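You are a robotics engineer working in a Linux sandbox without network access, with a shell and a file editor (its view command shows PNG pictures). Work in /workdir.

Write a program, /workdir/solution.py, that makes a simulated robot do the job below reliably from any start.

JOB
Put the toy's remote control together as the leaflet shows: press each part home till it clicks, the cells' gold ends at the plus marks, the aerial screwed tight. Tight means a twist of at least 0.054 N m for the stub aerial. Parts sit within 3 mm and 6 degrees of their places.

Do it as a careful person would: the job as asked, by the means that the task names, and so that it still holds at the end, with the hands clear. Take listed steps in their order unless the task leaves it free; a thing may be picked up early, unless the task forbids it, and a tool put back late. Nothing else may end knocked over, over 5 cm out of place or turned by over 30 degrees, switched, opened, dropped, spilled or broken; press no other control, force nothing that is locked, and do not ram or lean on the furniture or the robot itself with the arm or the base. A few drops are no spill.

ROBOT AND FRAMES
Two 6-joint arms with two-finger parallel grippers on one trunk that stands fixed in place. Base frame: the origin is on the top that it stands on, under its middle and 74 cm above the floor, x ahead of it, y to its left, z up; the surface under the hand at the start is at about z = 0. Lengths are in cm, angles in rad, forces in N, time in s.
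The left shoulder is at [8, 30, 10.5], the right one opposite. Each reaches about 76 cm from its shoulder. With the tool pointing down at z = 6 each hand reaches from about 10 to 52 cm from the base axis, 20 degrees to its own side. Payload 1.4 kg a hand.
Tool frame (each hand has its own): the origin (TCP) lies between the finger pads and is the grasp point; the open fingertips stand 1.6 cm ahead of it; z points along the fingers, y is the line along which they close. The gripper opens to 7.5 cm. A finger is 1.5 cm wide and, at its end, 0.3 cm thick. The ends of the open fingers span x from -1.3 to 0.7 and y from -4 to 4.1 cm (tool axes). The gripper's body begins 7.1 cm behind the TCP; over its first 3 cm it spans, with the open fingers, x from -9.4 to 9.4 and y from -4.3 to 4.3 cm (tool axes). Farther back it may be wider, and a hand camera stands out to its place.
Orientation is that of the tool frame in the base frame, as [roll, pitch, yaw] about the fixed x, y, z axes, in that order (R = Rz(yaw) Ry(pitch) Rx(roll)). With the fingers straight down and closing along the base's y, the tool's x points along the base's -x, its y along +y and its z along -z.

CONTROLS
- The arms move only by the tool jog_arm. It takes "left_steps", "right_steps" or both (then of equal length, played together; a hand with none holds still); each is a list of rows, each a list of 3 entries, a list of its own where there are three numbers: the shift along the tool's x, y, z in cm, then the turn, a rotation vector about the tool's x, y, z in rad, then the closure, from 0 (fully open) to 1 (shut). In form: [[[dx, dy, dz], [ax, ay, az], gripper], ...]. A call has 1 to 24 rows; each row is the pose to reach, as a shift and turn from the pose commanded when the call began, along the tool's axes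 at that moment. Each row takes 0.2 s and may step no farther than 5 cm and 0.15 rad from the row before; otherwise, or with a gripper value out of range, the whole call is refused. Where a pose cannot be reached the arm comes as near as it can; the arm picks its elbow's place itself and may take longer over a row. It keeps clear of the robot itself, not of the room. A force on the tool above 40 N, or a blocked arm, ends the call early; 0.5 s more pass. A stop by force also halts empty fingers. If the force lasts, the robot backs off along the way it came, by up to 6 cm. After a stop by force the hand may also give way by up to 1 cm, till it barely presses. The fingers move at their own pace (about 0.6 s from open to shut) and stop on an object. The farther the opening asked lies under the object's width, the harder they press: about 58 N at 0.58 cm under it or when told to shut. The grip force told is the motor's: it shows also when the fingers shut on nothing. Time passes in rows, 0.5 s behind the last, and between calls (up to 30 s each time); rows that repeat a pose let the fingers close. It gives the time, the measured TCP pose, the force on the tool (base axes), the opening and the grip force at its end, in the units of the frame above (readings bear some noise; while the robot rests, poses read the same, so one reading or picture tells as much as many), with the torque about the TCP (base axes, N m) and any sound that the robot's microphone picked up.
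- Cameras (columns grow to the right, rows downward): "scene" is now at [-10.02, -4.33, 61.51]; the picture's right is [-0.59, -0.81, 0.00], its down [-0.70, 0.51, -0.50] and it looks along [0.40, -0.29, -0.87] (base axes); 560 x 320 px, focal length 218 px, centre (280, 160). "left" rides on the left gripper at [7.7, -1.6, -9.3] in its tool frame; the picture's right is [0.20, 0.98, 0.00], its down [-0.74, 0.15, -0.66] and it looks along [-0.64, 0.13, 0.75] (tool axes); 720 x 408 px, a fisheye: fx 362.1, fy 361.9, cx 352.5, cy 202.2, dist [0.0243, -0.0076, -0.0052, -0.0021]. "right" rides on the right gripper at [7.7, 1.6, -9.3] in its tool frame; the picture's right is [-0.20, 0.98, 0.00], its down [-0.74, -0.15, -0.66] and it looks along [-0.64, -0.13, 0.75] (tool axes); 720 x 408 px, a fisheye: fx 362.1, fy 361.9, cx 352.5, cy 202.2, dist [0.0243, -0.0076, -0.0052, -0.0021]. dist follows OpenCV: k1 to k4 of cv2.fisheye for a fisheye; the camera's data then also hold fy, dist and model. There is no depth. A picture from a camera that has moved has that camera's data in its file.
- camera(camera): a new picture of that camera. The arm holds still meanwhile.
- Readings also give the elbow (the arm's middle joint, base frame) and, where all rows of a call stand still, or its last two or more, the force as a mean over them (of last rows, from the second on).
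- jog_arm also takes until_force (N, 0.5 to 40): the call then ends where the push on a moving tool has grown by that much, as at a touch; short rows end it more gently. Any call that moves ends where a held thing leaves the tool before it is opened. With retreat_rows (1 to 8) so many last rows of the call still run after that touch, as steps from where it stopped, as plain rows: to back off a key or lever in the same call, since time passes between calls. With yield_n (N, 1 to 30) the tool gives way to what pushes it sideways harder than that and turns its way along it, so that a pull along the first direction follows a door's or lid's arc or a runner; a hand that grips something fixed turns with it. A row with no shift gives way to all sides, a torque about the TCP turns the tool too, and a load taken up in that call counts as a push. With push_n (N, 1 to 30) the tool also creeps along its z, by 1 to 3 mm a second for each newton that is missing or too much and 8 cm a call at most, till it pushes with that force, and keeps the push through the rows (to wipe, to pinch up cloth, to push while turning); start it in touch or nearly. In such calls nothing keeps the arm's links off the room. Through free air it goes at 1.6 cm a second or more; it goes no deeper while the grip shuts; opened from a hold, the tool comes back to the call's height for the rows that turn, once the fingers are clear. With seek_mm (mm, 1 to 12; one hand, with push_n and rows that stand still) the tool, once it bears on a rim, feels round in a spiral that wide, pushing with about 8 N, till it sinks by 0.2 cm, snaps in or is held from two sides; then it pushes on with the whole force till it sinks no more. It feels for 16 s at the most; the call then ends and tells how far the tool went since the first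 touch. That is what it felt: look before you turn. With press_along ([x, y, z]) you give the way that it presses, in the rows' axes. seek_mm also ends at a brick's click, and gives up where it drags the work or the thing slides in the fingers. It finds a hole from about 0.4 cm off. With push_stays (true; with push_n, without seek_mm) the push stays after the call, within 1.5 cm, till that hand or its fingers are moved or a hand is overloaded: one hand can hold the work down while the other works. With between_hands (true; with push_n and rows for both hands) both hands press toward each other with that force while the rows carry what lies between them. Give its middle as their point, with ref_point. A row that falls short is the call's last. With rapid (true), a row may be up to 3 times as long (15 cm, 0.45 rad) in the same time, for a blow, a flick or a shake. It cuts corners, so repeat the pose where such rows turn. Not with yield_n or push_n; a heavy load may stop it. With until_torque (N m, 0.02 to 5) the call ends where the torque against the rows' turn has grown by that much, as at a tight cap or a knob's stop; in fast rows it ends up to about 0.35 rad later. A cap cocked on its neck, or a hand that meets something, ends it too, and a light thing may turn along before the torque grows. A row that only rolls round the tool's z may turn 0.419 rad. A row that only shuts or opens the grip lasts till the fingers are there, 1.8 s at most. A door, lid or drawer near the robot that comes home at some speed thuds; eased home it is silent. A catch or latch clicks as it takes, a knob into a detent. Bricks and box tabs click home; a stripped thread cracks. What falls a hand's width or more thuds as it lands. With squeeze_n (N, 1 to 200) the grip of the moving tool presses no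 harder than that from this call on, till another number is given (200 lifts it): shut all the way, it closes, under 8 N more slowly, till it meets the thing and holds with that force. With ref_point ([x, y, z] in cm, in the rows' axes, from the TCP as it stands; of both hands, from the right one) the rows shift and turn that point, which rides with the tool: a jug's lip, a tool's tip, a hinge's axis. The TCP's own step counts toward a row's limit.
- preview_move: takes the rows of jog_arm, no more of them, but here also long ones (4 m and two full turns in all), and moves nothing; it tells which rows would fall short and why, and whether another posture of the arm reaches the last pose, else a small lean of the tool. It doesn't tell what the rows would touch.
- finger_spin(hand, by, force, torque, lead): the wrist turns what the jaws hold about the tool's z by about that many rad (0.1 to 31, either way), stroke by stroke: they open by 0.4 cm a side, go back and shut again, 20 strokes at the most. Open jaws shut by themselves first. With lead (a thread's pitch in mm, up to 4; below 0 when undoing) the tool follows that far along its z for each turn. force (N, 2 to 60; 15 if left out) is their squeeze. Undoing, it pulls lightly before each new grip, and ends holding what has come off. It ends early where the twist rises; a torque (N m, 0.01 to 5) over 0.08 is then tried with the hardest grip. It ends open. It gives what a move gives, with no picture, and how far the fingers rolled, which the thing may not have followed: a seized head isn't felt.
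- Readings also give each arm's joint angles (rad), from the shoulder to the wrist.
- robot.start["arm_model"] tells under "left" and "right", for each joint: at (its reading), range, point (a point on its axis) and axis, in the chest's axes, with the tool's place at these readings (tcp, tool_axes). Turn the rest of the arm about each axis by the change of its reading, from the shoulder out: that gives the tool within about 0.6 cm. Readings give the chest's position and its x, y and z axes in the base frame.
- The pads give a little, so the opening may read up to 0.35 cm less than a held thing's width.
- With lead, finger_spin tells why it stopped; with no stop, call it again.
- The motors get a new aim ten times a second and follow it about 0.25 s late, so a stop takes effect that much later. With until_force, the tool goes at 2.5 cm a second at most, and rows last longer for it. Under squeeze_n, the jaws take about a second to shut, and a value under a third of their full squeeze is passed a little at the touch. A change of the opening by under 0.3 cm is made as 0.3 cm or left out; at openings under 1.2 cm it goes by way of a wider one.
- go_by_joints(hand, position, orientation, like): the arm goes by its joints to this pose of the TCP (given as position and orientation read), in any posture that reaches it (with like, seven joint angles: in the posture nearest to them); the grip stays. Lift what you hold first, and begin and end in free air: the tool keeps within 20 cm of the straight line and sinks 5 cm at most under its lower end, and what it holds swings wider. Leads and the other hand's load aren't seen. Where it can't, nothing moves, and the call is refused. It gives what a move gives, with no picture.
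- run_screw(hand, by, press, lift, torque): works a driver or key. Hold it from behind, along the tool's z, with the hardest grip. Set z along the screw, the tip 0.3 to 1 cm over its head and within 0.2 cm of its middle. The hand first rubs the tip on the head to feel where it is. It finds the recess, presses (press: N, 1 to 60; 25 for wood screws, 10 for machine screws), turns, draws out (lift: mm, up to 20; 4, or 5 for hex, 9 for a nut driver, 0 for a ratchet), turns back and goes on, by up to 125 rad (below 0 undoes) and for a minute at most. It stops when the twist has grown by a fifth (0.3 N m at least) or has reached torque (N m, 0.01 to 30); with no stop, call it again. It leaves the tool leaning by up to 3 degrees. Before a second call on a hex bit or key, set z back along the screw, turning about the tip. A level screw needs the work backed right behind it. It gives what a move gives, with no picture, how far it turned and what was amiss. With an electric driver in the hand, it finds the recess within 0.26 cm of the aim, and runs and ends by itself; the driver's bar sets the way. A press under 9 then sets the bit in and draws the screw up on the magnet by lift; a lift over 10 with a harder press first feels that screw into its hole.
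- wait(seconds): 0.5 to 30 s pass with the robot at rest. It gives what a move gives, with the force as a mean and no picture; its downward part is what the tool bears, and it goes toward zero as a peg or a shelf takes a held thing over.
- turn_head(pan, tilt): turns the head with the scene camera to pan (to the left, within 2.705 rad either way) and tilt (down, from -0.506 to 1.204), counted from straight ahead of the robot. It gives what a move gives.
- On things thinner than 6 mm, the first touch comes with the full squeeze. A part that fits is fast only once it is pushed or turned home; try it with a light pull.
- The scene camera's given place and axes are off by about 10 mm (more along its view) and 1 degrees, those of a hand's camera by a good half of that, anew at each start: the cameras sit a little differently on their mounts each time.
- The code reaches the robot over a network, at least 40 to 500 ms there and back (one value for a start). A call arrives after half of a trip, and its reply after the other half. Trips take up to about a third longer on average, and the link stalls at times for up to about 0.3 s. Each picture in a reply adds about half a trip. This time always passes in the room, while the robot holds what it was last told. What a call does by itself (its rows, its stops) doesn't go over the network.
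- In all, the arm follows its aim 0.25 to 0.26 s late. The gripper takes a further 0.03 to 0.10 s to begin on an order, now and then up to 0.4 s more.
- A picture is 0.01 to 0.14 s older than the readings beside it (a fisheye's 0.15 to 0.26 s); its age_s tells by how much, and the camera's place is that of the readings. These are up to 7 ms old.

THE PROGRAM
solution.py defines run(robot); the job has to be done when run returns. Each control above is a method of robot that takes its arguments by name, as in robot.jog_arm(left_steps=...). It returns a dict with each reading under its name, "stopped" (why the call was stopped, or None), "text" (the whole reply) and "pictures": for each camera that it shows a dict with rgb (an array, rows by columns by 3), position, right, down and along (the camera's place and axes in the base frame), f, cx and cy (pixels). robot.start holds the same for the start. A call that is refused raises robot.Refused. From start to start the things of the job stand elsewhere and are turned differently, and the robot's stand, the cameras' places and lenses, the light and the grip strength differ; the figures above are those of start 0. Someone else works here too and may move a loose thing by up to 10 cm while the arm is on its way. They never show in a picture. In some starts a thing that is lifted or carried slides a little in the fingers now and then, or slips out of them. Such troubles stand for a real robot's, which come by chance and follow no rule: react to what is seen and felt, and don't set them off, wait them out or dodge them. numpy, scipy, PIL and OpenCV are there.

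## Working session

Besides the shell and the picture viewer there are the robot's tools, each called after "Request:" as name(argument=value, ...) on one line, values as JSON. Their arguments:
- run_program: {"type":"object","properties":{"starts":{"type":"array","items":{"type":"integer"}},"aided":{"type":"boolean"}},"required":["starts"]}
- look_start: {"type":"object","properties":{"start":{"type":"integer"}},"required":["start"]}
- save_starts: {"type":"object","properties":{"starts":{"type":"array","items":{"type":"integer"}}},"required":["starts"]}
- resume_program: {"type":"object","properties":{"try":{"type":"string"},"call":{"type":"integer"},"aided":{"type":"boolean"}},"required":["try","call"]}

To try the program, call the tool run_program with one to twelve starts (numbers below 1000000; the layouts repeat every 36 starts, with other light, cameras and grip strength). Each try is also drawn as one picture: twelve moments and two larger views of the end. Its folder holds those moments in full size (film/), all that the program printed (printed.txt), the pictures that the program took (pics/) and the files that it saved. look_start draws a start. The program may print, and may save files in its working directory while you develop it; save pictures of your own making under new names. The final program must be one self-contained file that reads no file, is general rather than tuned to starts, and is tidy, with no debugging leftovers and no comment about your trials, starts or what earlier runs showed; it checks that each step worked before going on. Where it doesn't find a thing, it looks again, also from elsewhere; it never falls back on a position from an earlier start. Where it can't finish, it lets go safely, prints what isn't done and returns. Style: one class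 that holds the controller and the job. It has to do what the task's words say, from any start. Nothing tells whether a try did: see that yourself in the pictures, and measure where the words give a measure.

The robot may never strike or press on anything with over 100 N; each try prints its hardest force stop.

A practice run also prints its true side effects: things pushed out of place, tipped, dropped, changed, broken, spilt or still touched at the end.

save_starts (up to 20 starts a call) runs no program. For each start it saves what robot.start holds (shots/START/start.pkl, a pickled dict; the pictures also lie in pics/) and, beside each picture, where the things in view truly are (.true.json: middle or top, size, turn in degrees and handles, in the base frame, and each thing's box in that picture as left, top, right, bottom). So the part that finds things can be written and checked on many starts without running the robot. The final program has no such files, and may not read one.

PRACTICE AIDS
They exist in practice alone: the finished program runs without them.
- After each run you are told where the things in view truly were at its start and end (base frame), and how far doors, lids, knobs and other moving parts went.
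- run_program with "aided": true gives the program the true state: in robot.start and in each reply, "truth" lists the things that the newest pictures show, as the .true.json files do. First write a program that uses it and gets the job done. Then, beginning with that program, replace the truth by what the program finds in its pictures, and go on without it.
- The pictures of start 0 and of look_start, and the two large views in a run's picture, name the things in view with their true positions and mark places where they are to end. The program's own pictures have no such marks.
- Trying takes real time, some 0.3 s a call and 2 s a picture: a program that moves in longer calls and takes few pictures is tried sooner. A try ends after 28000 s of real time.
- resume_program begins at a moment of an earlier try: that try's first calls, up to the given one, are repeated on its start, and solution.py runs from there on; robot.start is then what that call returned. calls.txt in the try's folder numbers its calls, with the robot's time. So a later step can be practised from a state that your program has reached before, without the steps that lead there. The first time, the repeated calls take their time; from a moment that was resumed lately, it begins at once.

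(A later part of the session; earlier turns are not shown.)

View /workdir/pics/m.png

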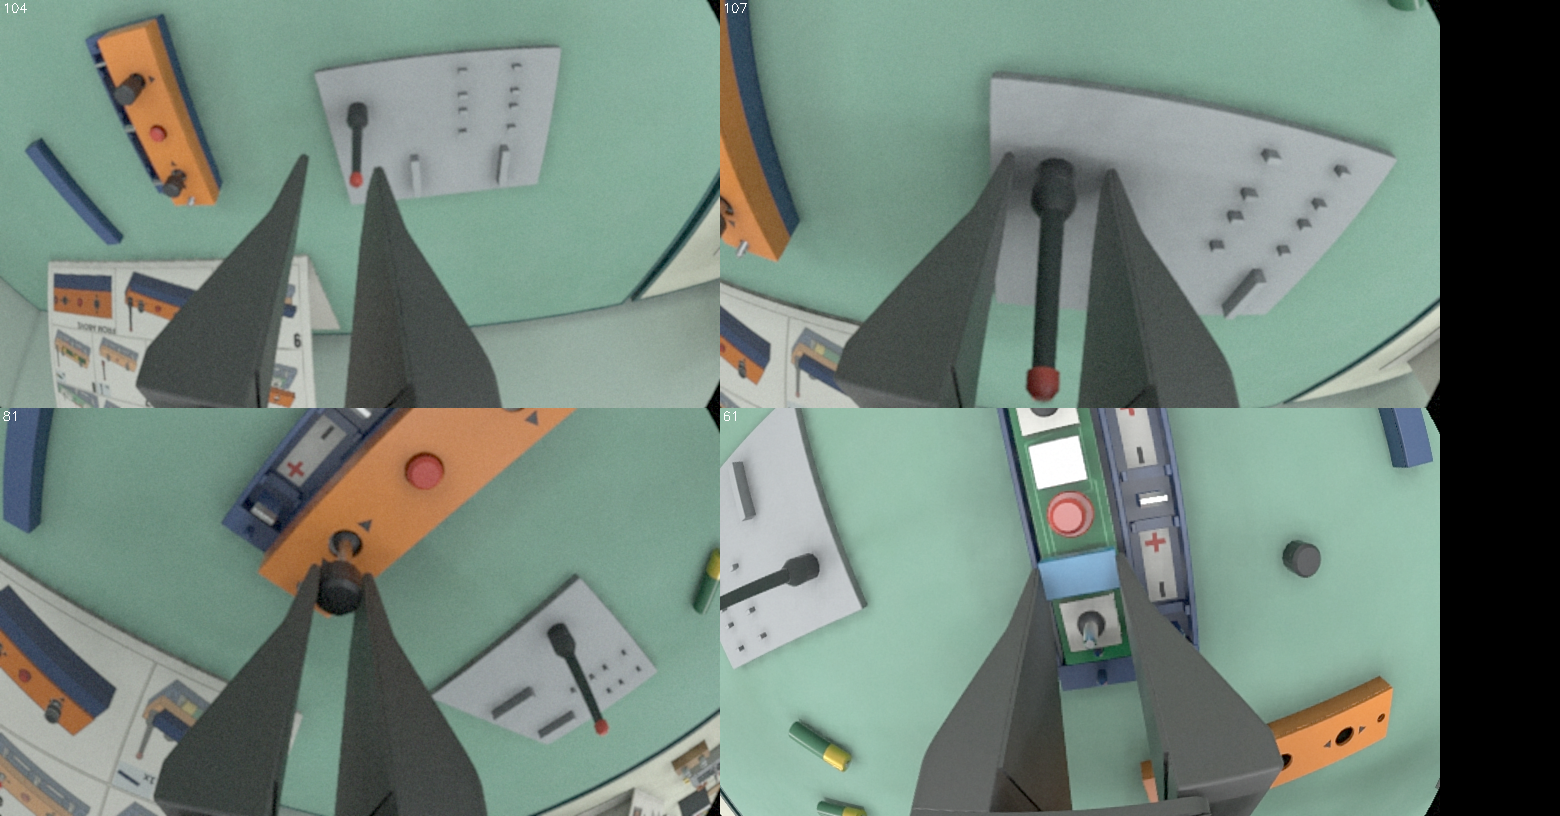

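```bash
cd /workdir && ls && wc -l src/*.py dev/*.py && cat src/a_geom.py src/b_parts.py
```

```text
dev
mk.sh
pics
runs
shots
solution.py
src
start0
   217 src/a_geom.py
   166 src/b_parts.py
   195 src/c_vision.py
   174 src/d_arm.py
   205 src/e_motion.py
   181 src/f_look.py
   199 src/g_handle.py
    35 dev/an1.py
   105 dev/base.py
    31 dev/col0.py
    24 dev/data1.py
    98 dev/devcls.py
    34 dev/fing0.py
    51 dev/fing1.py
    84 dev/fit0.py
    29 dev/fkerr.py
    54 dev/kin.py
    24 dev/lay.py
     7 dev/leaf.py
    29 dev/lib.py
    95 dev/m_all.py
    24 dev/m_case.py
     6 dev/m_case2.py
    14 dev/m_ref.py
    92 dev/mock.py
    14 dev/mont.py
    10 dev/pick.py
    16 dev/plot.py
    18 dev/r_aer.py
    29 dev/refit.py
    12 dev/replay.py
    15 dev/show.py
    24 dev/sweep.py
    16 dev/t_fing.py
    12 dev/t_ik.py
    11 dev/top.py
    28 dev/x1.py
    42 dev/x2.py
    23 dev/x3.py
    26 dev/x4.py
    29 dev/x5.py
    22 dev/x6.py
    61 dev/x7.py
    32 dev/xlib.py
  2613 total
"""Assembles the toy's remote control with two arms and their cameras.

Lengths are in cm and angles in rad. Poses are 4 x 4 matrices. Every part has a
solid model whose edges are fitted to the hand cameras' pictures; the part in the
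fingers is steered to its seat by what one picture shows of both.
"""
from types import SimpleNamespace as Rec

import cv2
import numpy as np
from scipy.ndimage import distance_transform_edt
from scipy.optimize import least_squares
from scipy.sparse.csgraph import dijkstra
from scipy.spatial import ConvexHull
from scipy.spatial.transform import Rotation

PI = np.pi
EX, EY, EZ = np.eye(3)
DOWN = np.diag([-1.0, 1.0, -1.0])


# ---------------------------------------------------------------- rigid motions

def unit(v):
    v = np.asarray(v, float)
    return v / (np.linalg.norm(v, axis=-1, keepdims=True) + 1e-12)


def wrap(angle, period=2 * PI):
    return (angle + period / 2) % period - period / 2


def rotation(vector):
    return cv2.Rodrigues(np.asarray(vector, float))[0]


def rotvec(matrix):
    return Rotation.from_matrix(matrix).as_rotvec()


def pose(position=(0, 0, 0), turn=None):
    T = np.eye(4)
    T[:3, 3] = position
    if turn is not None:
        T[:3, :3] = turn if np.ndim(turn) == 2 else rotation(turn)
    return T


def flat(x, y, z=0.0, yaw=0.0):
    return pose((x, y, z), yaw * EZ)


def inverse(T):
    return pose(-T[:3, :3].T @ T[:3, 3], T[:3, :3].T)


def carry(T, points):
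    return np.asarray(points, float) @ T[:3, :3].T + T[:3, 3]


def nudge(T, twist):
    """T shifted and turned along its own axes."""
    return T @ pose(twist[:3], twist[3:])


def offset(A, B):
    """The twist that nudges A onto B."""
    D = inverse(A) @ B
    return np.r_[D[:3, 3], rotvec(D[:3, :3])]


def yaw_of(T):
    return np.arctan2(T[1, 0], T[0, 0])


def shifted(T, shift):
    return pose(shift) @ T


def outline(T, half):
    """The corners of a rectangle about T, seen from above."""
    corners = np.array([[1, 1, 0], [-1, 1, 0], [-1, -1, 0], [1, -1, 0]]) * [half[0], half[1], 0]
    return carry(T, corners)[:, :2]


# ---------------------------------------------------------------- solid models

def loft(low, high, tag, curved=False):
    """The convex solid between two polygons that have as many corners."""
    low, high = np.asarray(low, float), np.asarray(high, float)
    corners = np.vstack([low, high])
    centre = corners.mean(0)
    low_next, high_next = np.roll(low, -1, 0), np.roll(high, -1, 0)
    caps = [np.cross(ring, np.roll(ring, -1, 0)).sum(0) for ring in (low, high)]
    normals = unit(np.vstack([np.cross(high_next - low, high - low_next)] + caps))
    anchors = np.vstack([(low + high + low_next + high_next) / 4, low.mean(0), high.mean(0)])
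    normals *= np.sign(((anchors - centre) * normals).sum(1))[:, None]
    return Rec(low=low, high=high, low_next=low_next, high_next=high_next, tag=tag, curved=curved,
               normals=normals, reach=(normals * anchors).sum(1), centre=centre,
               radius=np.linalg.norm(corners - centre, axis=1).max())


def prism(polygon, z0, z1, tag):
    return loft([(x, y, z0) for x, y in polygon], [(x, y, z1) for x, y in polygon], tag)


def block(x, y, length, width, z0, z1, tag):
    return prism(outline(flat(x, y), (length / 2, width / 2)), z0, z1, tag)


def rod(x, y, radius, z0, z1, tag, top=None):
    count = 32 if radius > 0.4 else 14
    angles = np.arange(count) * 2 * PI / count
    ring = np.c_[np.cos(angles), np.sin(angles), np.zeros(count)] * (1 + (PI / count) ** 2 / 3)
    return loft(ring * radius + (x, y, z0), ring * (top or radius) + (x, y, z1), tag, True)


def moved(T, solids):
    return [loft(carry(T, s.low), carry(T, s.high), s.tag, s.curved) for s in solids]


def cast(scene, rays):
    """Depth, surface tag, normal and body number at the first hit of each camera ray."""
    depth = np.full(len(rays), np.inf)
    tags = np.full(len(rays), TABLE)
    normals = np.zeros((len(rays), 3))
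    bodies = np.full(len(rays), -1)
    for number, (solids, T) in enumerate(scene):
        eye = inverse(T)[:3, 3]
        local = rays @ T[:3, :3]
        for s in solids:
            towards = s.centre - eye
            near = np.flatnonzero(local @ towards > np.sqrt(max(towards @ towards - s.radius ** 2, 0)))
            if not len(near):
                continue
            slope = local[near] @ s.normals.T
            t = (s.reach - s.normals @ eye) / np.where(slope == 0, 1e-12, slope)
            entering = np.where(slope < 0, t, -np.inf)
            t_in = entering.max(1)
            hit = (t_in < np.where(slope >= 0, t, np.inf).min(1)) & (t_in > 0) & (t_in < depth[near] - 1e-4)
            near = near[hit]
            depth[near], tags[near], bodies[near] = t_in[hit], s.tag, number
            normals[near] = s.normals[entering[hit].argmax(1)] @ T[:3, :3].T
    return depth, tags, normals, bodies


def edge_points(solids, eye, spacing):
    """Points, with their directions, on the edges of the solids that face the eye."""
    starts, ends = [], []
    for s in solids:
        front = s.normals @ eye > s.reach
        side, before = front[:-2], np.roll(front[:-2], 1)
        upright = side ^ before if s.curved else side | before
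        for a, b, keep in ((s.low, s.low_next, side | front[-2]), (s.high, s.high_next, side | front[-1]),
                           (s.low, s.high, upright)):
            starts.append(a[keep])
            ends.append(b[keep])
    starts, spans = np.vstack(starts), np.vstack(ends) - np.vstack(starts)
    lengths = np.linalg.norm(spans, axis=1)
    total = np.r_[0, np.cumsum(lengths)]
    along = np.arange(spacing / 2, total[-1], spacing)
    edge = np.searchsorted(total, along, side="right") - 1
    share = (along - total[edge]) / lengths[edge]
    return starts[edge] + share[:, None] * spans[edge], unit(spans[edge])


# ---------------------------------------------------------------- cameras

def project(lens, points):
    """Pixels of points given in the camera's frame."""
    radius = np.hypot(points[..., 0], points[..., 1]) + 1e-12
    if lens.dist is None:
        scale = 1 / np.maximum(points[..., 2], 1e-3)
    else:
        angle = np.arctan2(radius, points[..., 2])
        scale = angle * np.polyval(np.r_[lens.dist[::-1], 1], np.minimum(angle, 1.25) ** 2) / radius
    return points[..., :2] * scale[..., None] * lens.focal + lens.centre


def rays_of(lens, pixels):
    xy = (np.asarray(pixels, float) - lens.centre) / lens.focal
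    if lens.dist is None:
        return unit(np.concatenate([xy, np.ones_like(xy[..., :1])], -1))
    radius = np.linalg.norm(xy, axis=-1, keepdims=True)
    angle = radius
    for _ in range(6):
        angle = radius / np.polyval(np.r_[lens.dist[::-1], 1], np.minimum(angle, 1.25) ** 2)
    return np.concatenate([unit(xy) * np.sin(angle), np.cos(angle)], -1)


def on_plane(lens, camera, pixels, height=0.0):
    """Where the rays through the pixels meet a level plane."""
    rays = rays_of(lens, pixels) @ camera[:3, :3].T
    return camera[:3, 3] + rays * ((height - camera[2, 3]) / np.minimum(rays[..., 2:], -1e-3))


def in_frame(lens, pixels, margin=2):
    return ((pixels >= margin) & (pixels <= lens.size - 1 - margin)).all(-1)


def lens_of(picture):
    dist = np.array(picture["dist"], float) if picture.get("dist") is not None else None
    return Rec(focal=np.array([picture["f"], picture.get("fy") or picture["f"]], float), dist=dist,
               centre=np.array([picture["cx"], picture["cy"]], float), size=np.array(picture["rgb"].shape[1::-1]))


def camera_of(picture):
    axes = np.array([picture["right"], picture["down"], picture["along"]], float).T
    return pose(picture["position"], Rotation.from_matrix(axes).as_matrix())


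def sample(image, pixels):
    pixels = np.asarray(pixels, np.float32)
    grid = pixels.reshape(-1, pixels.shape[-2], 2)
    found = cv2.remap(image, grid, None, cv2.INTER_LINEAR, borderMode=cv2.BORDER_REPLICATE)
    return found.reshape(pixels.shape[:-1] + image.shape[2:])



# ---------------------------------------------------------------- the parts

TABLE, NAVY, PALE, DARK, RED, ORANGE, SKY, GREEN, GOLD = range(9)

# Each colour against the table's: brightness, red over green, blue over green (as logs), spread of the hue.
TONES = [(TABLE, 0.05, 0.0, 0.0, 0.05), (TABLE, -0.3, 0.0, 0.0, 0.05), (TABLE, -0.65, -0.03, -0.02, 0.05),
         (NAVY, -0.6, 0.1, 0.54, 0.1), (NAVY, -1.0, -0.02, 0.48, 0.11), (NAVY, -1.55, -0.03, 0.62, 0.15),
         (PALE, 0.4, 0.33, 0.12, 0.07), (PALE, 0.0, 0.29, 0.1, 0.07), (PALE, -0.3, 0.26, 0.08, 0.06),
         (DARK, -0.85, 0.3, 0.13, 0.08), (DARK, -1.3, 0.17, 0.07, 0.1), (DARK, -1.9, 0.3, 0.0, 0.16),
         (RED, -0.55, 1.45, 0.0, 0.2), (RED, -0.9, 1.2, 0.02, 0.18),
         (ORANGE, -0.2, 0.96, -0.59, 0.15), (ORANGE, -0.8, 0.79, -0.46, 0.15), (ORANGE, -1.3, 0.8, -0.4, 0.15),
         (SKY, -0.13, -0.45, 0.49, 0.14), (SKY, -0.7, -0.6, 0.42, 0.14),
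         (GREEN, -0.62, -0.6, -0.33, 0.1), (GREEN, -1.1, -0.62, -0.32, 0.1),
         (GREEN, -0.62, -0.27, -0.17, 0.07), (GREEN, -1.0, -0.33, -0.2, 0.07),
         (GOLD, -0.25, 0.47, -0.9, 0.2), (GOLD, -0.7, 0.25, -0.8, 0.2), (GOLD, 0.2, 0.45, -0.5, 0.12)]

BOARD_ROW, CELL_ROW, STUD = 1.15, -1.905, 6.86
RIM, CELL_RADIUS, REST_TOP = 1.15, 0.71, 0.6
TIP, TIP_X = 1.6, 0.16
LYING = pose((0, 1.35, 1.0), PI / 2 * EX)


def disc(x, y, radius, z, tag=DARK):
    return rod(x, y, radius, z, z + 0.005, tag)


def case_solids():
    solids = [block(0, 0, 14.9, 6.1, 0, 0.25, NAVY), block(0, -0.74, 14, 0.24, 0, RIM, NAVY),
              rod(0, BOARD_ROW, 0.29, 0.25, 1.17, NAVY), rod(STUD, BOARD_ROW, 0.19, RIM, 3.38, PALE),
              rod(-STUD, BOARD_ROW, 0.2, RIM, 1.62, NAVY)]
    for side in (1, -1):
        solids += [block(side * 6.865, 0, 1.27, 6.2, 0, RIM, NAVY), block(0, side * 2.982, 12.46, 0.236, 0, RIM, NAVY),
                   rod(side * 5.62, BOARD_ROW, 0.4, 0.25, 1.17, NAVY), rod(side * 5.62, BOARD_ROW, 0.18, 1.17, 1.7, NAVY),
                   rod(side * STUD, CELL_ROW, 0.2, RIM, 1.62, NAVY),
                   block(side * 2.81, CELL_ROW, 3.04, 1.24, 0.25, 0.26, PALE)]
        for x in (1.0, 4.62):
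            solids.append(block(side * x, CELL_ROW, 0.42, 2.0, 0.25, 0.63, NAVY))
            solids += [block(side * x, CELL_ROW + y, 0.42, 0.25, 0.25, RIM, NAVY) for y in (0.875, -0.875)]
    for x in (-5.61, 0, 5.61):
        tab = block(x, CELL_ROW, 0.54, 1.0, 0.25, 1.58, NAVY)
        solids += [tab, loft(tab.high, block(x, CELL_ROW, 0.08, 1.0, 0, 1.74, PALE).high, PALE)]
    return solids


def mark_solids(x, way):
    """The plus and minus marks of the cell bay at x, the plus towards way."""
    return [block(x + way, CELL_ROW, 0.8, 0.18, 0.25, 0.27, RED), block(x + way, CELL_ROW, 0.18, 0.8, 0.25, 0.27, RED),
            block(x - way, CELL_ROW, 0.6, 0.18, 0.25, 0.27, DARK)]


def board_solids():
    """The sides of the can and of the pins mirror the board, so only their tops show pale."""
    solids = [block(0, 0, 12.2, 2.9, 0, 0.16, GREEN), block(1.9, 0, 1.62, 1.79, 0.16, 1.07, GREEN),
              block(1.9, 0, 1.62, 1.79, 1.07, 1.08, PALE), rod(0, 0, 0.2, 0.16, 0.63, DARK)]
    for side in (1, -1):
        pins = [(-1.9, side * 0.7)] + [(side * 4.1 + x, y) for x in (0.5, -0.5) for y in (0.5, -0.5)]
        solids += [disc(side * 5.6, 0, 0.19, 0.16)] + [disc(x, y, 0.125, 0.7, PALE) for x, y in pins]
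    return solids


def switch_solids():
    return [block(0, 0, 2, 2, 0, 0.9, PALE), rod(0, 0, 0.51, 0.9, 1.21, DARK, 0.23), rod(0, 0, 0.2, 1.21, 2.66, PALE)]


def face_solids():
    solids = [block(0, 0, 15, 3.8, 0, 1.44, ORANGE), disc(6.83, 0, 0.27, 1.44)]
    solids += [disc(x, 0, 0.62, 1.44) for x in (-4.1, 0, 4.1)]
    for side in (1, -1):
        arrow = side * np.array([(1.51, 0), (1.02, 0.26), (1.02, -0.26)])
        solids += [prism(arrow + (4.1, 0), 1.44, 1.445, DARK), prism(arrow[:, ::-1] - (4.1, 0), 1.44, 1.445, DARK)]
    return solids


def aerial_solids():
    return [rod(0, 0, 0.68, 0, 1.3, DARK), rod(0, 0, 0.6, 1.3, 1.8, DARK, 0.3), rod(0, 0, 0.29, 1.8, 6.6, DARK, 0.2),
            rod(0, 0, 0.22, 6.55, 6.7, RED, 0.33), rod(0, 0, 0.33, 6.7, 7.0, RED), rod(0, 0, 0.33, 7.0, 7.2, RED, 0.15)]


def cell_solids():
    return moved(pose(turn=PI / 2 * EY), [rod(0, 0, CELL_RADIUS, -2.5, 1.0, GREEN), rod(0, 0, CELL_RADIUS, 1.0, 2.45, GOLD)])


def finger_solids(opening):
    """Both fingers in the tool's frame; each ring is z, the far x, the inner y and the outer y."""
    rings = [(1.44, -0.4, -0.02, 0.275), (-1.21, -2.87, 0.08, 0.74), (-6.16, -6.7, 0.39, 2.8)]
    solids = []
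    for side in (1, -1):
        loops = [[(x, side * (opening / 2 + y), z) for x, y in ((0.72, inner), (0.72, outer), (far, outer), (far, inner))]
                 for z, far, inner, outer in rings]
        solids += [loft(a, b, DARK) for a, b in zip(loops, loops[1:])]
    return solids


def kind(solids, colours, period=2 * PI):
    """A kind of part; period is the turn about its z after which it looks the same (0: any)."""
    corners = np.vstack([np.vstack([s.low, s.high]) for s in solids])
    return Rec(solids=solids, colours=colours, period=period, low=corners.min(0), high=corners.max(0),
               lift=max(4.5, corners[:, 2].max() + 1))


KINDS = {
    "case": kind(case_solids(), [NAVY, ORANGE]),
    "rest": kind([block(0, 0, 16, 12.4, REST_TOP - 0.02, REST_TOP, PALE)], [PALE], PI),
    "board": kind(board_solids(), [GREEN]),
    "switch": kind(switch_solids(), [PALE], PI / 2),
    "lying switch": kind(moved(LYING, switch_solids()), [PALE]),
    "button": kind([rod(0, 0, 0.815, 0, 0.54, RED), rod(0, 0, 0.58, 0.54, 1.58, RED),
                    rod(0, 0, 0.58, 1.58, 1.8, RED, 0.46)], [RED], 0),
    "module": kind([block(0, 0, 1.3, 2.6, 0, 0.87, SKY)], [SKY], PI),
    "face cover": kind(face_solids(), [ORANGE]),
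    "knob": kind([rod(0, 0, 0.75, 0, 0.97, DARK), rod(0, 0, 0.75, 0.97, 1.17, DARK, 0.61)], [DARK], 0),
    "aerial": kind(aerial_solids(), [DARK], 0),
    "cell": kind(cell_solids(), [GREEN, GOLD]),
    "battery cover": kind([block(0, 0, 15, 2.35, 0, 1.19, NAVY)], [NAVY], PI),
}


def new_thing(name, height=0.0):
    """A thing on the table: pose in the base frame, in_tool while a hand holds it, seated once it is in the case."""
    return Rec(name=name, kind=KINDS[name], height=height, pose=None, seen=False, group=None, perched=False,
               holder=None, in_tool=None, anchor=None, seated=None, marks=[], box_top=np.array([7.5, 3.1, 1.75]))


def grasp(x, tip, yaw, pitch=0.0):
    """The tool in a part's frame, with its fingertips at that x and height; at yaw 0 it closes along the part's y."""
    turn = rotation(yaw * EZ) @ rotation(pitch * EY) @ DOWN
    return pose((x, 0, tip + 0.45 * abs(np.sin(pitch))), turn) @ pose((-0.05, 0, -TIP))


def grasps(width, spots, tip, yaws=(0, PI), pitches=(0, -0.2, 0.2, -0.4, 0.4, -0.6), ground=0.0, spare=1.6):
    """Ways to hold a part; spots are x and cost, ground is the height of what lies under the open fingertips."""
    return [Rec(tool=grasp(x, tip, yaw, pitch), width=width, cost=cost + 3 * abs(pitch), ground=ground, spare=spare)
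            for x, cost in spots for yaw in yaws for pitch in pitches]


ROUND = np.arange(12) * PI / 6
GRASPS = {
    "case": grasps(6.2, [(0, 0), (2.5, 0.5), (-2.5, 0.5)], 0.3),
    "board": grasps(1.79, [(1.9, 0)], 0.4, ground=0.16, spare=0.75),
    "switch": grasps(2.0, [(0, 0)], 0.28, ROUND[::3]),
    "lying switch": [Rec(tool=flat(0, 0.85, 0, -PI / 2) @ grasp(0, 0.4, yaw, lean * np.cos(yaw)), width=2.0, cost=0.6 - lean, ground=None, spare=1.6)
                     for yaw in (0, PI) for lean in (0.6, 0.5, 0.4)],
    "button": grasps(1.16, [(0, 0)], 0.9, ROUND),
    "module": grasps(2.6, [(0, 0)], 0.28),
    "face cover": grasps(3.8, [(0, 0)], 0.7),
    "knob": grasps(1.5, [(0, 0)], 0.3, ROUND),
    "aerial": grasps(1.36, [(0, 0)], 0.5, ROUND, (0,)),
    "cell": grasps(1.42, [(0, 0)], -0.3, ground=-CELL_RADIUS),
    "battery cover": grasps(2.35, [(-3, 0)], 0.75, (0,)) + grasps(2.35, [(3, 0)], 0.75, (PI,)),
}


def place(name, x, y, z, rim, entered, free=False, clicks=True):
    """A part's place in the case. Off its place it comes to rest rim above it; below entered it is on its pins."""
    return Rec(name=name, pose=flat(x, y, z), rim=rim, entered=entered, free=free, clicks=clicks)


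PLACES = [place("board", 0, BOARD_ROW, 1.2, 0.57, 0.35),
          place("switch", 4.1, BOARD_ROW, 1.36, 0.54, 0.33), place("switch", -4.1, BOARD_ROW, 1.36, 0.54, 0.33),
          place("button", 0, BOARD_ROW, 1.36, 0.5, 0.25, clicks=False), place("module", -1.9, BOARD_ROW, 1.36, 0.54, 0.33),
          place("face cover", 0, 1.18, 1.2, 2.2, 0.35),
          place("knob", 4.1, BOARD_ROW, 3.26, 0.8, 0.45, True), place("knob", -4.1, BOARD_ROW, 3.26, 0.8, 0.45, True)]
TAPS = 6
PUSHES = (12, 17, 22, 27, 31)
```

```bash
cd /workdir && cat src/c_vision.py src/d_arm.py
```

```text
# ---------------------------------------------------------------- finding parts in pictures

def pixel_grid(lens, step=1):
    return np.dstack(np.meshgrid(np.arange(0, lens.size[0], step), np.arange(0, lens.size[1], step)))


def table_colour(picture):
    """The colour of the table top before the robot, which serves as the white balance."""
    lens = lens_of(picture)
    ground = on_plane(lens, camera_of(picture), pixel_grid(lens, 3))
    rgb = picture["rgb"][::3, ::3].astype(float) + 4
    near = (abs(ground[..., 0] - 25) < 18) & (abs(ground[..., 1]) < 38)
    rgb = rgb[near & (rgb[..., 1] > 1.15 * rgb[..., 0]) & (rgb[..., 1] > 45)]
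    hues = np.log(rgb[:, [0, 2]] / rgb[:, 1:2])
    typical = np.median(hues, 0)
    for radius in (0.1, 0.06, 0.04):
        alike = np.linalg.norm(hues - typical, axis=1) < radius
        typical = np.median(hues[alike], 0) if alike.any() else typical
    return np.exp([typical[0], 0, typical[1]]) * np.percentile(rgb[:, 1], 60)


def develop(picture, white, camera):
    """A picture with each pixel's odds of showing each of the colours."""
    ratio = ((picture["rgb"] + 4.0) / white).astype(np.float32)
    logs = np.log(cv2.GaussianBlur(ratio, (0, 0), 0.6))
    light, red, blue = logs.mean(2), logs[..., 0] - logs[..., 1], logs[..., 2] - logs[..., 1]
    odds = np.zeros((GOLD + 1,) + light.shape, np.float32)
    for tag, l, r, b, spread in TONES:
        misfit = ((light - l) / 0.3) ** 2 + ((red - r) ** 2 + (blue - b) ** 2) / spread ** 2
        odds[tag] = np.maximum(odds[tag], (1 + misfit / 6) ** -4)
    odds /= odds.sum(0) + 0.002
    return Rec(lens=lens_of(picture), camera=camera, odds=odds, image=np.sqrt(ratio), light=light,
               hidden=np.zeros(light.shape, bool))


def paint(shot, solids, T, grow=2):
    """The pixels that the solids cover; T places them in the camera's frame."""
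    mask = np.zeros(shot.light.shape, np.uint8)
    for s in solids:
        points = carry(T, np.vstack([s.low, s.high, (s.low + s.high) / 2]))
        points = points[points[:, 2] > 0.5]
        if len(points) > 2:
            cv2.fillConvexPoly(mask, cv2.convexHull(project(shot.lens, points).round().astype(np.int32)), 1)
    return cv2.dilate(mask, np.ones((2 * grow + 1,) * 2, np.uint8)) > 0


def look_up(shot, pixels):
    """Rows and columns of the pixels, and whether anything can be seen there."""
    columns, rows = np.moveaxis(np.clip(pixels.round(), 0, shot.lens.size - 1).astype(int), -1, 0)
    return rows, columns, in_frame(shot.lens, pixels, 0) & ~shot.hidden[rows, columns]


def probes_of(solids, T, count, others=()):
    """Points on what shows of a body and on a rim around it, with their tags (-1: rim) and weights."""
    corners = carry(T, np.vstack([np.vstack([s.low, s.high]) for s in solids]))
    ahead = unit(corners.mean(0))
    across = unit(np.cross(EY, ahead))
    axes = np.array([across, np.cross(ahead, across), ahead])
    seen = corners @ axes.T
    seen = np.clip(seen[:, :2] / np.maximum(seen[:, 2:], 1.0), -0.8, 0.8)
    step = np.sqrt(ConvexHull(seen).volume / count)
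    grid = np.dstack(np.meshgrid(*[np.arange(a - 3 * step, b + 3 * step, step) for a, b in zip(seen.min(0), seen.max(0))]))
    rays = unit(np.dstack([grid, np.ones(grid.shape[:2])]).reshape(-1, 3) @ axes)
    depth, tags, _, bodies = cast([(solids, T)], rays)
    inside = (bodies == 0).reshape(grid.shape[:2])
    gap, nearest = distance_transform_edt(~inside, return_indices=True)
    depth = depth.reshape(inside.shape)[tuple(nearest)].ravel()
    keep = (gap.ravel() < 2.3) & (cast(others, rays)[0] > depth)
    keep |= not keep.any()
    tags = np.where(bodies == 0, tags, -1)[keep]
    weights = 1 / np.sqrt(np.bincount(tags + 1)[tags + 1] + 3)
    return Rec(points=carry(inverse(T), rays[keep] * depth[keep, None]), tags=tags, weights=weights / weights.sum())


def likeness(shot, probes, colours, poses, doubt=0.3):
    """How well the picture's colours agree with a body at each of the poses, from -1 to 1."""
    points = probes.points @ poses[:, :3, :3].transpose(0, 2, 1) + poses[:, None, :3, 3]
    rows, columns, shown = look_up(shot, project(shot.lens, points))
    own = sum(shot.odds[colour, rows, columns] for colour in colours)
    agree = np.where(probes.tags < 0, 1 - own, shot.odds[probes.tags, rows, columns])
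    weights = probes.weights * shown
    return ((2 * agree - 1) * weights).sum(1) / ((1 - doubt) * weights.sum(1) + doubt)


def search(shot, solids, colours, T, shifts, turns=(0.0,), count=200):
    """The best of the poses that the shifts (camera's axes) and the turns about its own z make of T."""
    found = []
    for turn in turns:
        turned = T @ flat(0, 0, 0, turn)
        poses = np.repeat(turned[None], len(shifts), 0)
        poses[:, :3, 3] += shifts
        scores = likeness(shot, probes_of(solids, turned, count), colours, poses)
        found.append((scores.max(), poses[scores.argmax()]))
    return max(found, key=lambda entry: entry[0])


def lattice(axes, reach, steps):
    """Shifts along the axes (columns), in so many steps to each side up to each reach."""
    ticks = [np.arange(-n, n + 1) * r / max(n, 1) for r, n in zip(reach, steps)]
    return np.stack(np.meshgrid(*ticks), -1).reshape(-1, 3) @ axes.T


def visible_edges(shot, solids, T, others, spacing):
    """The body's edge points that show, with their pixels, normals and the tags on either side."""
    points, directions = edge_points(solids, inverse(T)[:3, 3], spacing)
    seen = carry(T, points)
    pixels = project(shot.lens, seen)
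    normals = unit(project(shot.lens, seen + 0.01 * directions @ T[:3, :3].T) - pixels)[:, ::-1] * (1, -1)
    keep = in_frame(shot.lens, pixels, 3) & look_up(shot, pixels)[2]
    points, seen, pixels, normals = points[keep], seen[keep], pixels[keep], normals[keep]
    rays = [unit(seen)] + [rays_of(shot.lens, pixels + side * normals) for side in (-0.7, 0.7)]
    depth, tags, faces, bodies = [np.reshape(a, (3, len(points)) + a.shape[1:])
                                  for a in cast([(solids, T)] + list(others), np.vstack(rays))]
    depth = np.minimum(depth, 1e3)
    grazed = abs((faces[0] * rays[0]).sum(1)) < 0.2
    keep = depth[0] > np.linalg.norm(seen, axis=1) - np.where(grazed, 0.2, 0.03)
    keep &= (tags[1] != tags[2]) | ((faces[1] * faces[2]).sum(1) < 0.9) | (abs(depth[1] - depth[2]) > 0.3)
    keep &= (bodies[1:] == 0).any(0)
    return Rec(points=points[keep], pixels=pixels[keep], normals=normals[keep], tags=tags[1:, keep],
               own=bodies[1:, keep] == 0)


def match(shot, edges, span):
    """How far along its normal each edge lies in the picture, and how sure that is."""
    steps = np.arange(-span - 1.5, span + 1.51, 0.25)
    line = edges.pixels[:, None] + steps[:, None] * edges.normals[:, None]
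    along = (edges.normals[:, ::-1] * (1, -1))[:, None]
    profile = sum(sample(shot.image, line + k * along) for k in (-1, 0, 1)) / 3
    slope = np.linalg.norm(profile[:, 4:] - profile[:, :-4], axis=2)
    slope = cv2.GaussianBlur(slope, (7, 1), 1.5, sigmaY=0.01)[:, 3:-3]
    steps, line = steps[6:-6], line[:, 6:-6]
    odds = []
    for side in (-1.6, 1.6):
        rows, columns, _ = look_up(shot, line + side * edges.normals[:, None])
        odds.append([shot.odds[tags[:, None], rows, columns] for tags in edges.tags])
    differ = edges.tags[0] != edges.tags[1]
    gains = [np.where(differ[:, None], odds[k][k] - odds[1 - k][k], 0.4 * odds[k][k]) for k in (0, 1)]
    colour = np.clip(np.maximum(*gains) + 0.3 * np.minimum(*gains), 0, 1)
    middle = slope[:, 1:-1]
    peak = (middle > slope[:, :-2]) & (middle >= slope[:, 2:]) & (middle > 0.015)
    sure = np.minimum(middle / 0.06, 1) * (0.15 + 0.85 * colour) * peak
    best = (sure * np.sqrt(middle) * np.exp(-(steps / span) ** 2)).argmax(1)
    index = np.arange(len(best))
    before, at, after = slope[index, best], slope[index, best + 1], slope[index, best + 2]
    shift = steps[best] + 0.125 * (before - after) / np.minimum(before - 2 * at + after, -1e-9)
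    return np.where(sure[index, best] > 0, shift, 0), sure[index, best]


def belief(T, sigmas, axes=None):
    """A pose with its information matrix; the sigmas are along the axes (columns), else along its own."""
    turn = np.kron(np.eye(2), np.eye(3) if axes is None else axes.T @ T[:3, :3])
    return Rec(pose=T, information=turn.T @ np.diag(1 / np.square(sigmas)) @ turn)


def edge_equations(lens, T, edges, targets):
    """The edges' distances from their targets and how these change as T is nudged."""
    seen = carry(T, edges.points)
    pixels = project(lens, seen)
    slopes = np.stack([((project(lens, seen + 1e-3 * axis) - pixels) * edges.normals).sum(1) * 1e3
                       for axis in T[:3, :3].T], 1)
    return ((pixels - targets) * edges.normals).sum(1), np.c_[slopes, np.cross(edges.points, slopes)]


def fit(views, T, prior, spans=(6, 4, 2.5, 1.5)):
    """Fits a body's pose in the camera's frame to its edges; each view is a shot, the solids and what else is there."""
    for span in spans:
        matches = []
        for shot, solids, others in views:
            edges = visible_edges(shot, solids, T, others, np.linalg.norm(T[:3, 3]) * 2.5 / shot.lens.focal[0])
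            if len(edges.points) >= 8:
                shift, sure = match(shot, edges, span)
                matches.append((shot.lens, edges, edges.pixels + shift[:, None] * edges.normals, sure))
        if not matches:
            return Rec(pose=T, information=np.zeros((6, 6)), quality=0.0, count=0)
        sure = np.concatenate([m[3] for m in matches])
        for _ in range(4):
            misses, slopes = map(np.concatenate, zip(*[edge_equations(m[0], T, m[1], m[2]) for m in matches]))
            weights = sure / (1 + (misses / (span / 3)) ** 2)
            weights *= min(1.0, 60 / (weights.sum() + 1e-9)) / 0.4 ** 2
            information = slopes.T @ (slopes * weights[:, None])
            pull = slopes.T @ (weights * misses) + prior.information @ offset(prior.pose, T)
            T = nudge(T, -np.linalg.solve(information + prior.information, pull))
    contrast = np.concatenate([m[1].tags[0] != m[1].tags[1] for m in matches])
    found = (abs(misses) < 1.0) & (sure > 0.25)
    return Rec(pose=T, information=information, quality=found[contrast].sum() / (contrast.sum() + 5), count=found.sum())


def blobs(shot, colours, least):
    """The pixels of each patch of these colours."""
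    mask = ((sum(shot.odds[colour] for colour in colours) > 0.5) & ~shot.hidden).astype(np.uint8)
    joined = cv2.morphologyEx(mask, cv2.MORPH_CLOSE, np.ones((3, 3), np.uint8))
    count, labels, stats, _ = cv2.connectedComponentsWithStats(joined)
    return [np.argwhere(labels == k)[:, ::-1] for k in range(1, count) if stats[k, cv2.CC_STAT_AREA] >= least]


# ---------------------------------------------------------------- the arms

HANDS = ("left", "right")
JOINTS = [0, 1, 3, 4, 5, 6]
AXES = np.array([EZ, EY, EY, EY, -EX, -EZ])
STIFFNESS = np.array([8000, 8000, 8000, 1000, 1000, 1000])  # N cm per rad


def turns_about(axis, angles):
    cross = np.cross(np.eye(3), axis)
    angles = np.asarray(angles, float)[..., None, None]
    return np.eye(3) + np.sin(angles) * cross + (1 - np.cos(angles)) * cross @ cross


def link_motions(points, axes, changes):
    """How each link moves when the joints turn by the changes; any leading axes are kept."""
    motions, total = [], np.eye(4)
    for point, axis, angles in zip(points, axes, np.moveaxis(changes, -1, 0)):
        step = np.zeros(np.shape(angles) + (4, 4))
        step[..., :3, :3] = turns_about(axis, angles)
        step[..., :3, 3] = point - step[..., :3, :3] @ point
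        step[..., 3, 3] = 1
        total = total @ step
        motions.append(total)
    return np.stack(motions, -3)


def arm_of(model, chest):
    """An arm's geometry, taken at the posture in which it points ahead with the tool straight down."""
    at = np.array(model["at"])[JOINTS]
    ranges = np.array(model["range"])[JOINTS]
    home = np.array([0, at[1], at[2], PI - at[1] - at[2], PI / 2, 0])
    points = np.array(model["point"])[JOINTS] + chest
    motions = link_motions(points, unit(np.array(model["axis"])[JOINTS]), home - at)
    points = np.array([carry(motion, point) for motion, point in zip(motions, points)])
    tool = pose(carry(motions[5], np.array(model["tcp"]) + chest), DOWN)
    points[:, 1] = tool[1, 3] = points[0, 1]
    points[4] = points[5] = points[5, 0], points[0, 1], points[4, 2]
    shoulder, elbow, wrist, centre = points[1:5]
    corner = elbow + 6 * rotation(-1.33 * EY) @ unit(wrist - elbow)
    balls = [(0, shoulder - 3 * EZ, 5.5), (1, elbow, 5.0), (3, wrist, 4.2), (3, centre + 5 * EX, 4.0), (4, centre, 4.0)]
    balls += [(1, shoulder + share * (elbow - shoulder), 4.0) for share in (0.2, 0.4, 0.6, 0.8)]
    balls += [(2, corner + share * (wrist - corner), 4.2) for share in (0, 0.2, 0.4, 0.6, 0.8)]
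    links, centres, radii = map(np.array, zip(*balls))
    return Rec(home=home, points=points, tool=tool, low=ranges[:, 0], high=ranges[:, 1],
               links=links, centres=centres, radii=radii, bias=np.zeros(6))


def forward(arm, joints):
    return link_motions(arm.points, AXES, joints - arm.home)[..., 5, :, :] @ arm.tool


def backward(arm, tools):
    """The joint angles that give the tool poses, elbow up; NaN where they are too far."""
    base, shoulder, elbow, wrist, centre = arm.points[:5]
    spot = tools[..., :3, :3] @ carry(inverse(arm.tool), centre) + tools[..., :3, 3] - base
    yaw = np.arctan2(spot[..., 1], spot[..., 0])
    M = turns_about(EZ, -yaw) @ tools[..., :3, :3] @ DOWN
    pitch = np.arctan2(M[..., 0, 2], M[..., 2, 2])
    lean, roll = np.arcsin(np.clip(M[..., 1, 2], -1, 1)), -np.arctan2(M[..., 1, 0], M[..., 1, 1])
    upper, fore, last, start = [v[2] + 1j * v[0] for v in (elbow - shoulder, wrist - elbow, centre - wrist, shoulder - base)]
    goal = spot[..., 2] + 1j * np.hypot(spot[..., 0], spot[..., 1]) - start - last * np.exp(1j * pitch)
    cosine = (abs(goal) ** 2 - abs(upper) ** 2 - abs(fore) ** 2) / (2 * abs(upper * fore))
    bend = np.where(abs(cosine) <= 1, np.arccos(np.clip(cosine, -1, 1)), np.nan) - np.angle(fore / upper)
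    with np.errstate(invalid="ignore"):
        swing = np.angle(goal / (upper + fore * np.exp(1j * bend)))
    return arm.home + np.stack([yaw, swing, bend, wrap(pitch - swing - bend), lean, roll], -1)


def leeway(arm, joints):
    """How far true joint angles stay inside the joints' ranges."""
    read = joints - arm.bias
    return np.nan_to_num(np.minimum(read - arm.low, arm.high - read).min(-1), nan=-1.0)


def jacobian(arm, joints, point):
    """Shift of a point that rides with the tool and turn of the tool, in the base's axes, for each joint."""
    motions = link_motions(arm.points, AXES, joints - arm.home)
    axes = np.einsum("kij,kj->ki", motions[:, :3, :3], AXES)
    pivots = np.einsum("kij,kj->ki", motions[:, :3, :3], arm.points) + motions[:, :3, 3]
    return np.c_[np.cross(axes, point - pivots), axes].T


def tool_of(reading, hand):
    return pose(reading[hand + "_position"], Rotation.from_euler("xyz", reading[hand + "_orientation"]).as_matrix())


def hand_balls(hand, opening):
    """Balls (centre and radius, in the tool's frame) around the gripper and its camera, and along the fingers."""
    side = 1 if hand == "right" else -1
    body = [(-4.4, 0, -13, 3.8), (7.9, 1.6 * side, -9.6, 2.0), (4.6, side, -11, 1.5), (1.5, 0.5 * side, -11.5, 1.8)]
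    body += [(x, y, -9, 2.6) for x in (-7, -4.2, -1.4) for y in (-2.4, 2.4)]
    fingers = []
    for y in (1, -1):
        body += [(x, y * (opening / 2 + 1.3), -5.8, 1.6) for x in (-5.6, -3.2, -0.6)]
        for z, radius in ((1.45, 0.15), (1.0, 0.2), (0.4, 0.25), (-0.3, 0.3), (-1.2, 0.4), (-2.3, 0.6), (-3.7, 0.9)):
            far = -0.4 - 0.9 * (TIP - z)
            fingers += [(x, y * (opening / 2 + radius), z, radius) for x in np.linspace(far + radius, 0.72 - radius, 4)]
    return np.array(body), np.array(fingers)


def arm_balls(arm, joints):
    motions = link_motions(arm.points, AXES, joints - arm.home)
    links = motions[..., arm.links, :, :]
    return (links[..., :3, :3] @ arm.centres[..., None])[..., 0] + links[..., :3, 3], motions[..., 5, :, :] @ arm.tool


def carry_all(poses, points):
    return points @ np.swapaxes(poses[..., :3, :3], -1, -2) + poses[..., None, :3, 3]


def box_gaps(boxes, points):
    """The distance of each point from the nearest of the boxes (pose, low corner, high corner)."""
    gaps = np.full(points.shape[:-1], np.inf)
    for T, low, high in boxes:
        beyond = abs(carry(inverse(T), points) - np.add(high, low) / 2) - np.subtract(high, low) / 2
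        gaps = np.minimum(gaps, np.linalg.norm(np.maximum(beyond, 0), axis=-1) + np.minimum(beyond.max(-1), 0))
    return gaps


def ball_gaps(centres, radii, others, other_radii):
    return (np.linalg.norm(centres[..., :, None, :] - others[..., None, :, :], axis=-1)
            - radii[:, None] - other_radii).min((-1, -2))


def glide(start, goal, count):
    """Poses on the straight way between two poses, the first one left out."""
    turn = rotvec(goal[:3, :3] @ start[:3, :3].T)
    return np.array([pose(start[:3, 3] + share * (goal[:3, 3] - start[:3, 3]), rotation(share * turn) @ start[:3, :3])
                     for share in np.arange(1, count + 1) / count])


def paced(poses, stride):
    """Rows along a dense path that keep within a row's limits and begin and end gently."""
    steps = np.array([offset(a, b) for a, b in zip(poses, poses[1:])])
    effort = np.maximum(np.linalg.norm(steps[:, :3], axis=1) / stride, np.linalg.norm(steps[:, 3:], axis=1) / 0.13)
    total = np.r_[0, np.cumsum(effort + 1e-9)]
    count = int(np.ceil(total[-1] + min(total[-1], 1.5)))
    pace = np.minimum(1, (np.minimum(np.arange(count), np.arange(count)[::-1]) + 1) / 2.5)
    rows = []
    for along in np.cumsum(pace) / pace.sum() * total[-1]:
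        k = min(np.searchsorted(total, along) - 1, len(steps) - 1)
        rows.append(nudge(poses[k], steps[k] * (along - total[k]) / (total[k + 1] - total[k])))
    return rows


def solve_biases(arms, sightings):
    """Fits the arms' joint offsets to the sightings of parts that lie flat; gives their covariance."""
    groups = sorted({s.group for s in sightings})
    size = 12 + 3 * len(groups)
    lying = {}
    for _ in range(3):
        H = np.diag(np.r_[np.full(12, 0.035 ** -2), np.full(size - 12, 1e-3)])
        pull = np.r_[np.concatenate([arms[h].bias for h in HANDS]) * 0.035 ** -2, np.zeros(size - 12)]
        for s in reversed(sightings):
            joints = s.joints + arms[s.hand].bias
            seen = forward(arms[s.hand], joints) @ s.in_tool
            rest = lying.setdefault(s.group, flat(*seen[:2, 3], s.height, yaw_of(seen)))
            miss = offset(rest, seen)
            J = np.zeros((6, size))
            first = 6 * HANDS.index(s.hand)
            J[:, first:first + 6] = np.kron(np.eye(2), rest[:3, :3].T) @ jacobian(arms[s.hand], joints, seen[:3, 3])
            J[[0, 1, 5], 12 + 3 * groups.index(s.group) + np.arange(3)] = -1
            weight = s.information / (1 + miss @ s.information @ miss / 30)
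            H += J.T @ weight @ J
            pull += J.T @ weight @ miss
        step = -np.linalg.solve(H, pull)
        for k, hand in enumerate(HANDS):
            arms[hand].bias = arms[hand].bias + step[6 * k:6 * k + 6]
        for group, (x, y, yaw) in zip(groups, step[12:].reshape(-1, 3)):
            lying[group] = lying[group] @ flat(x, y, 0, yaw)
    return np.linalg.inv(H)[:12, :12]
```

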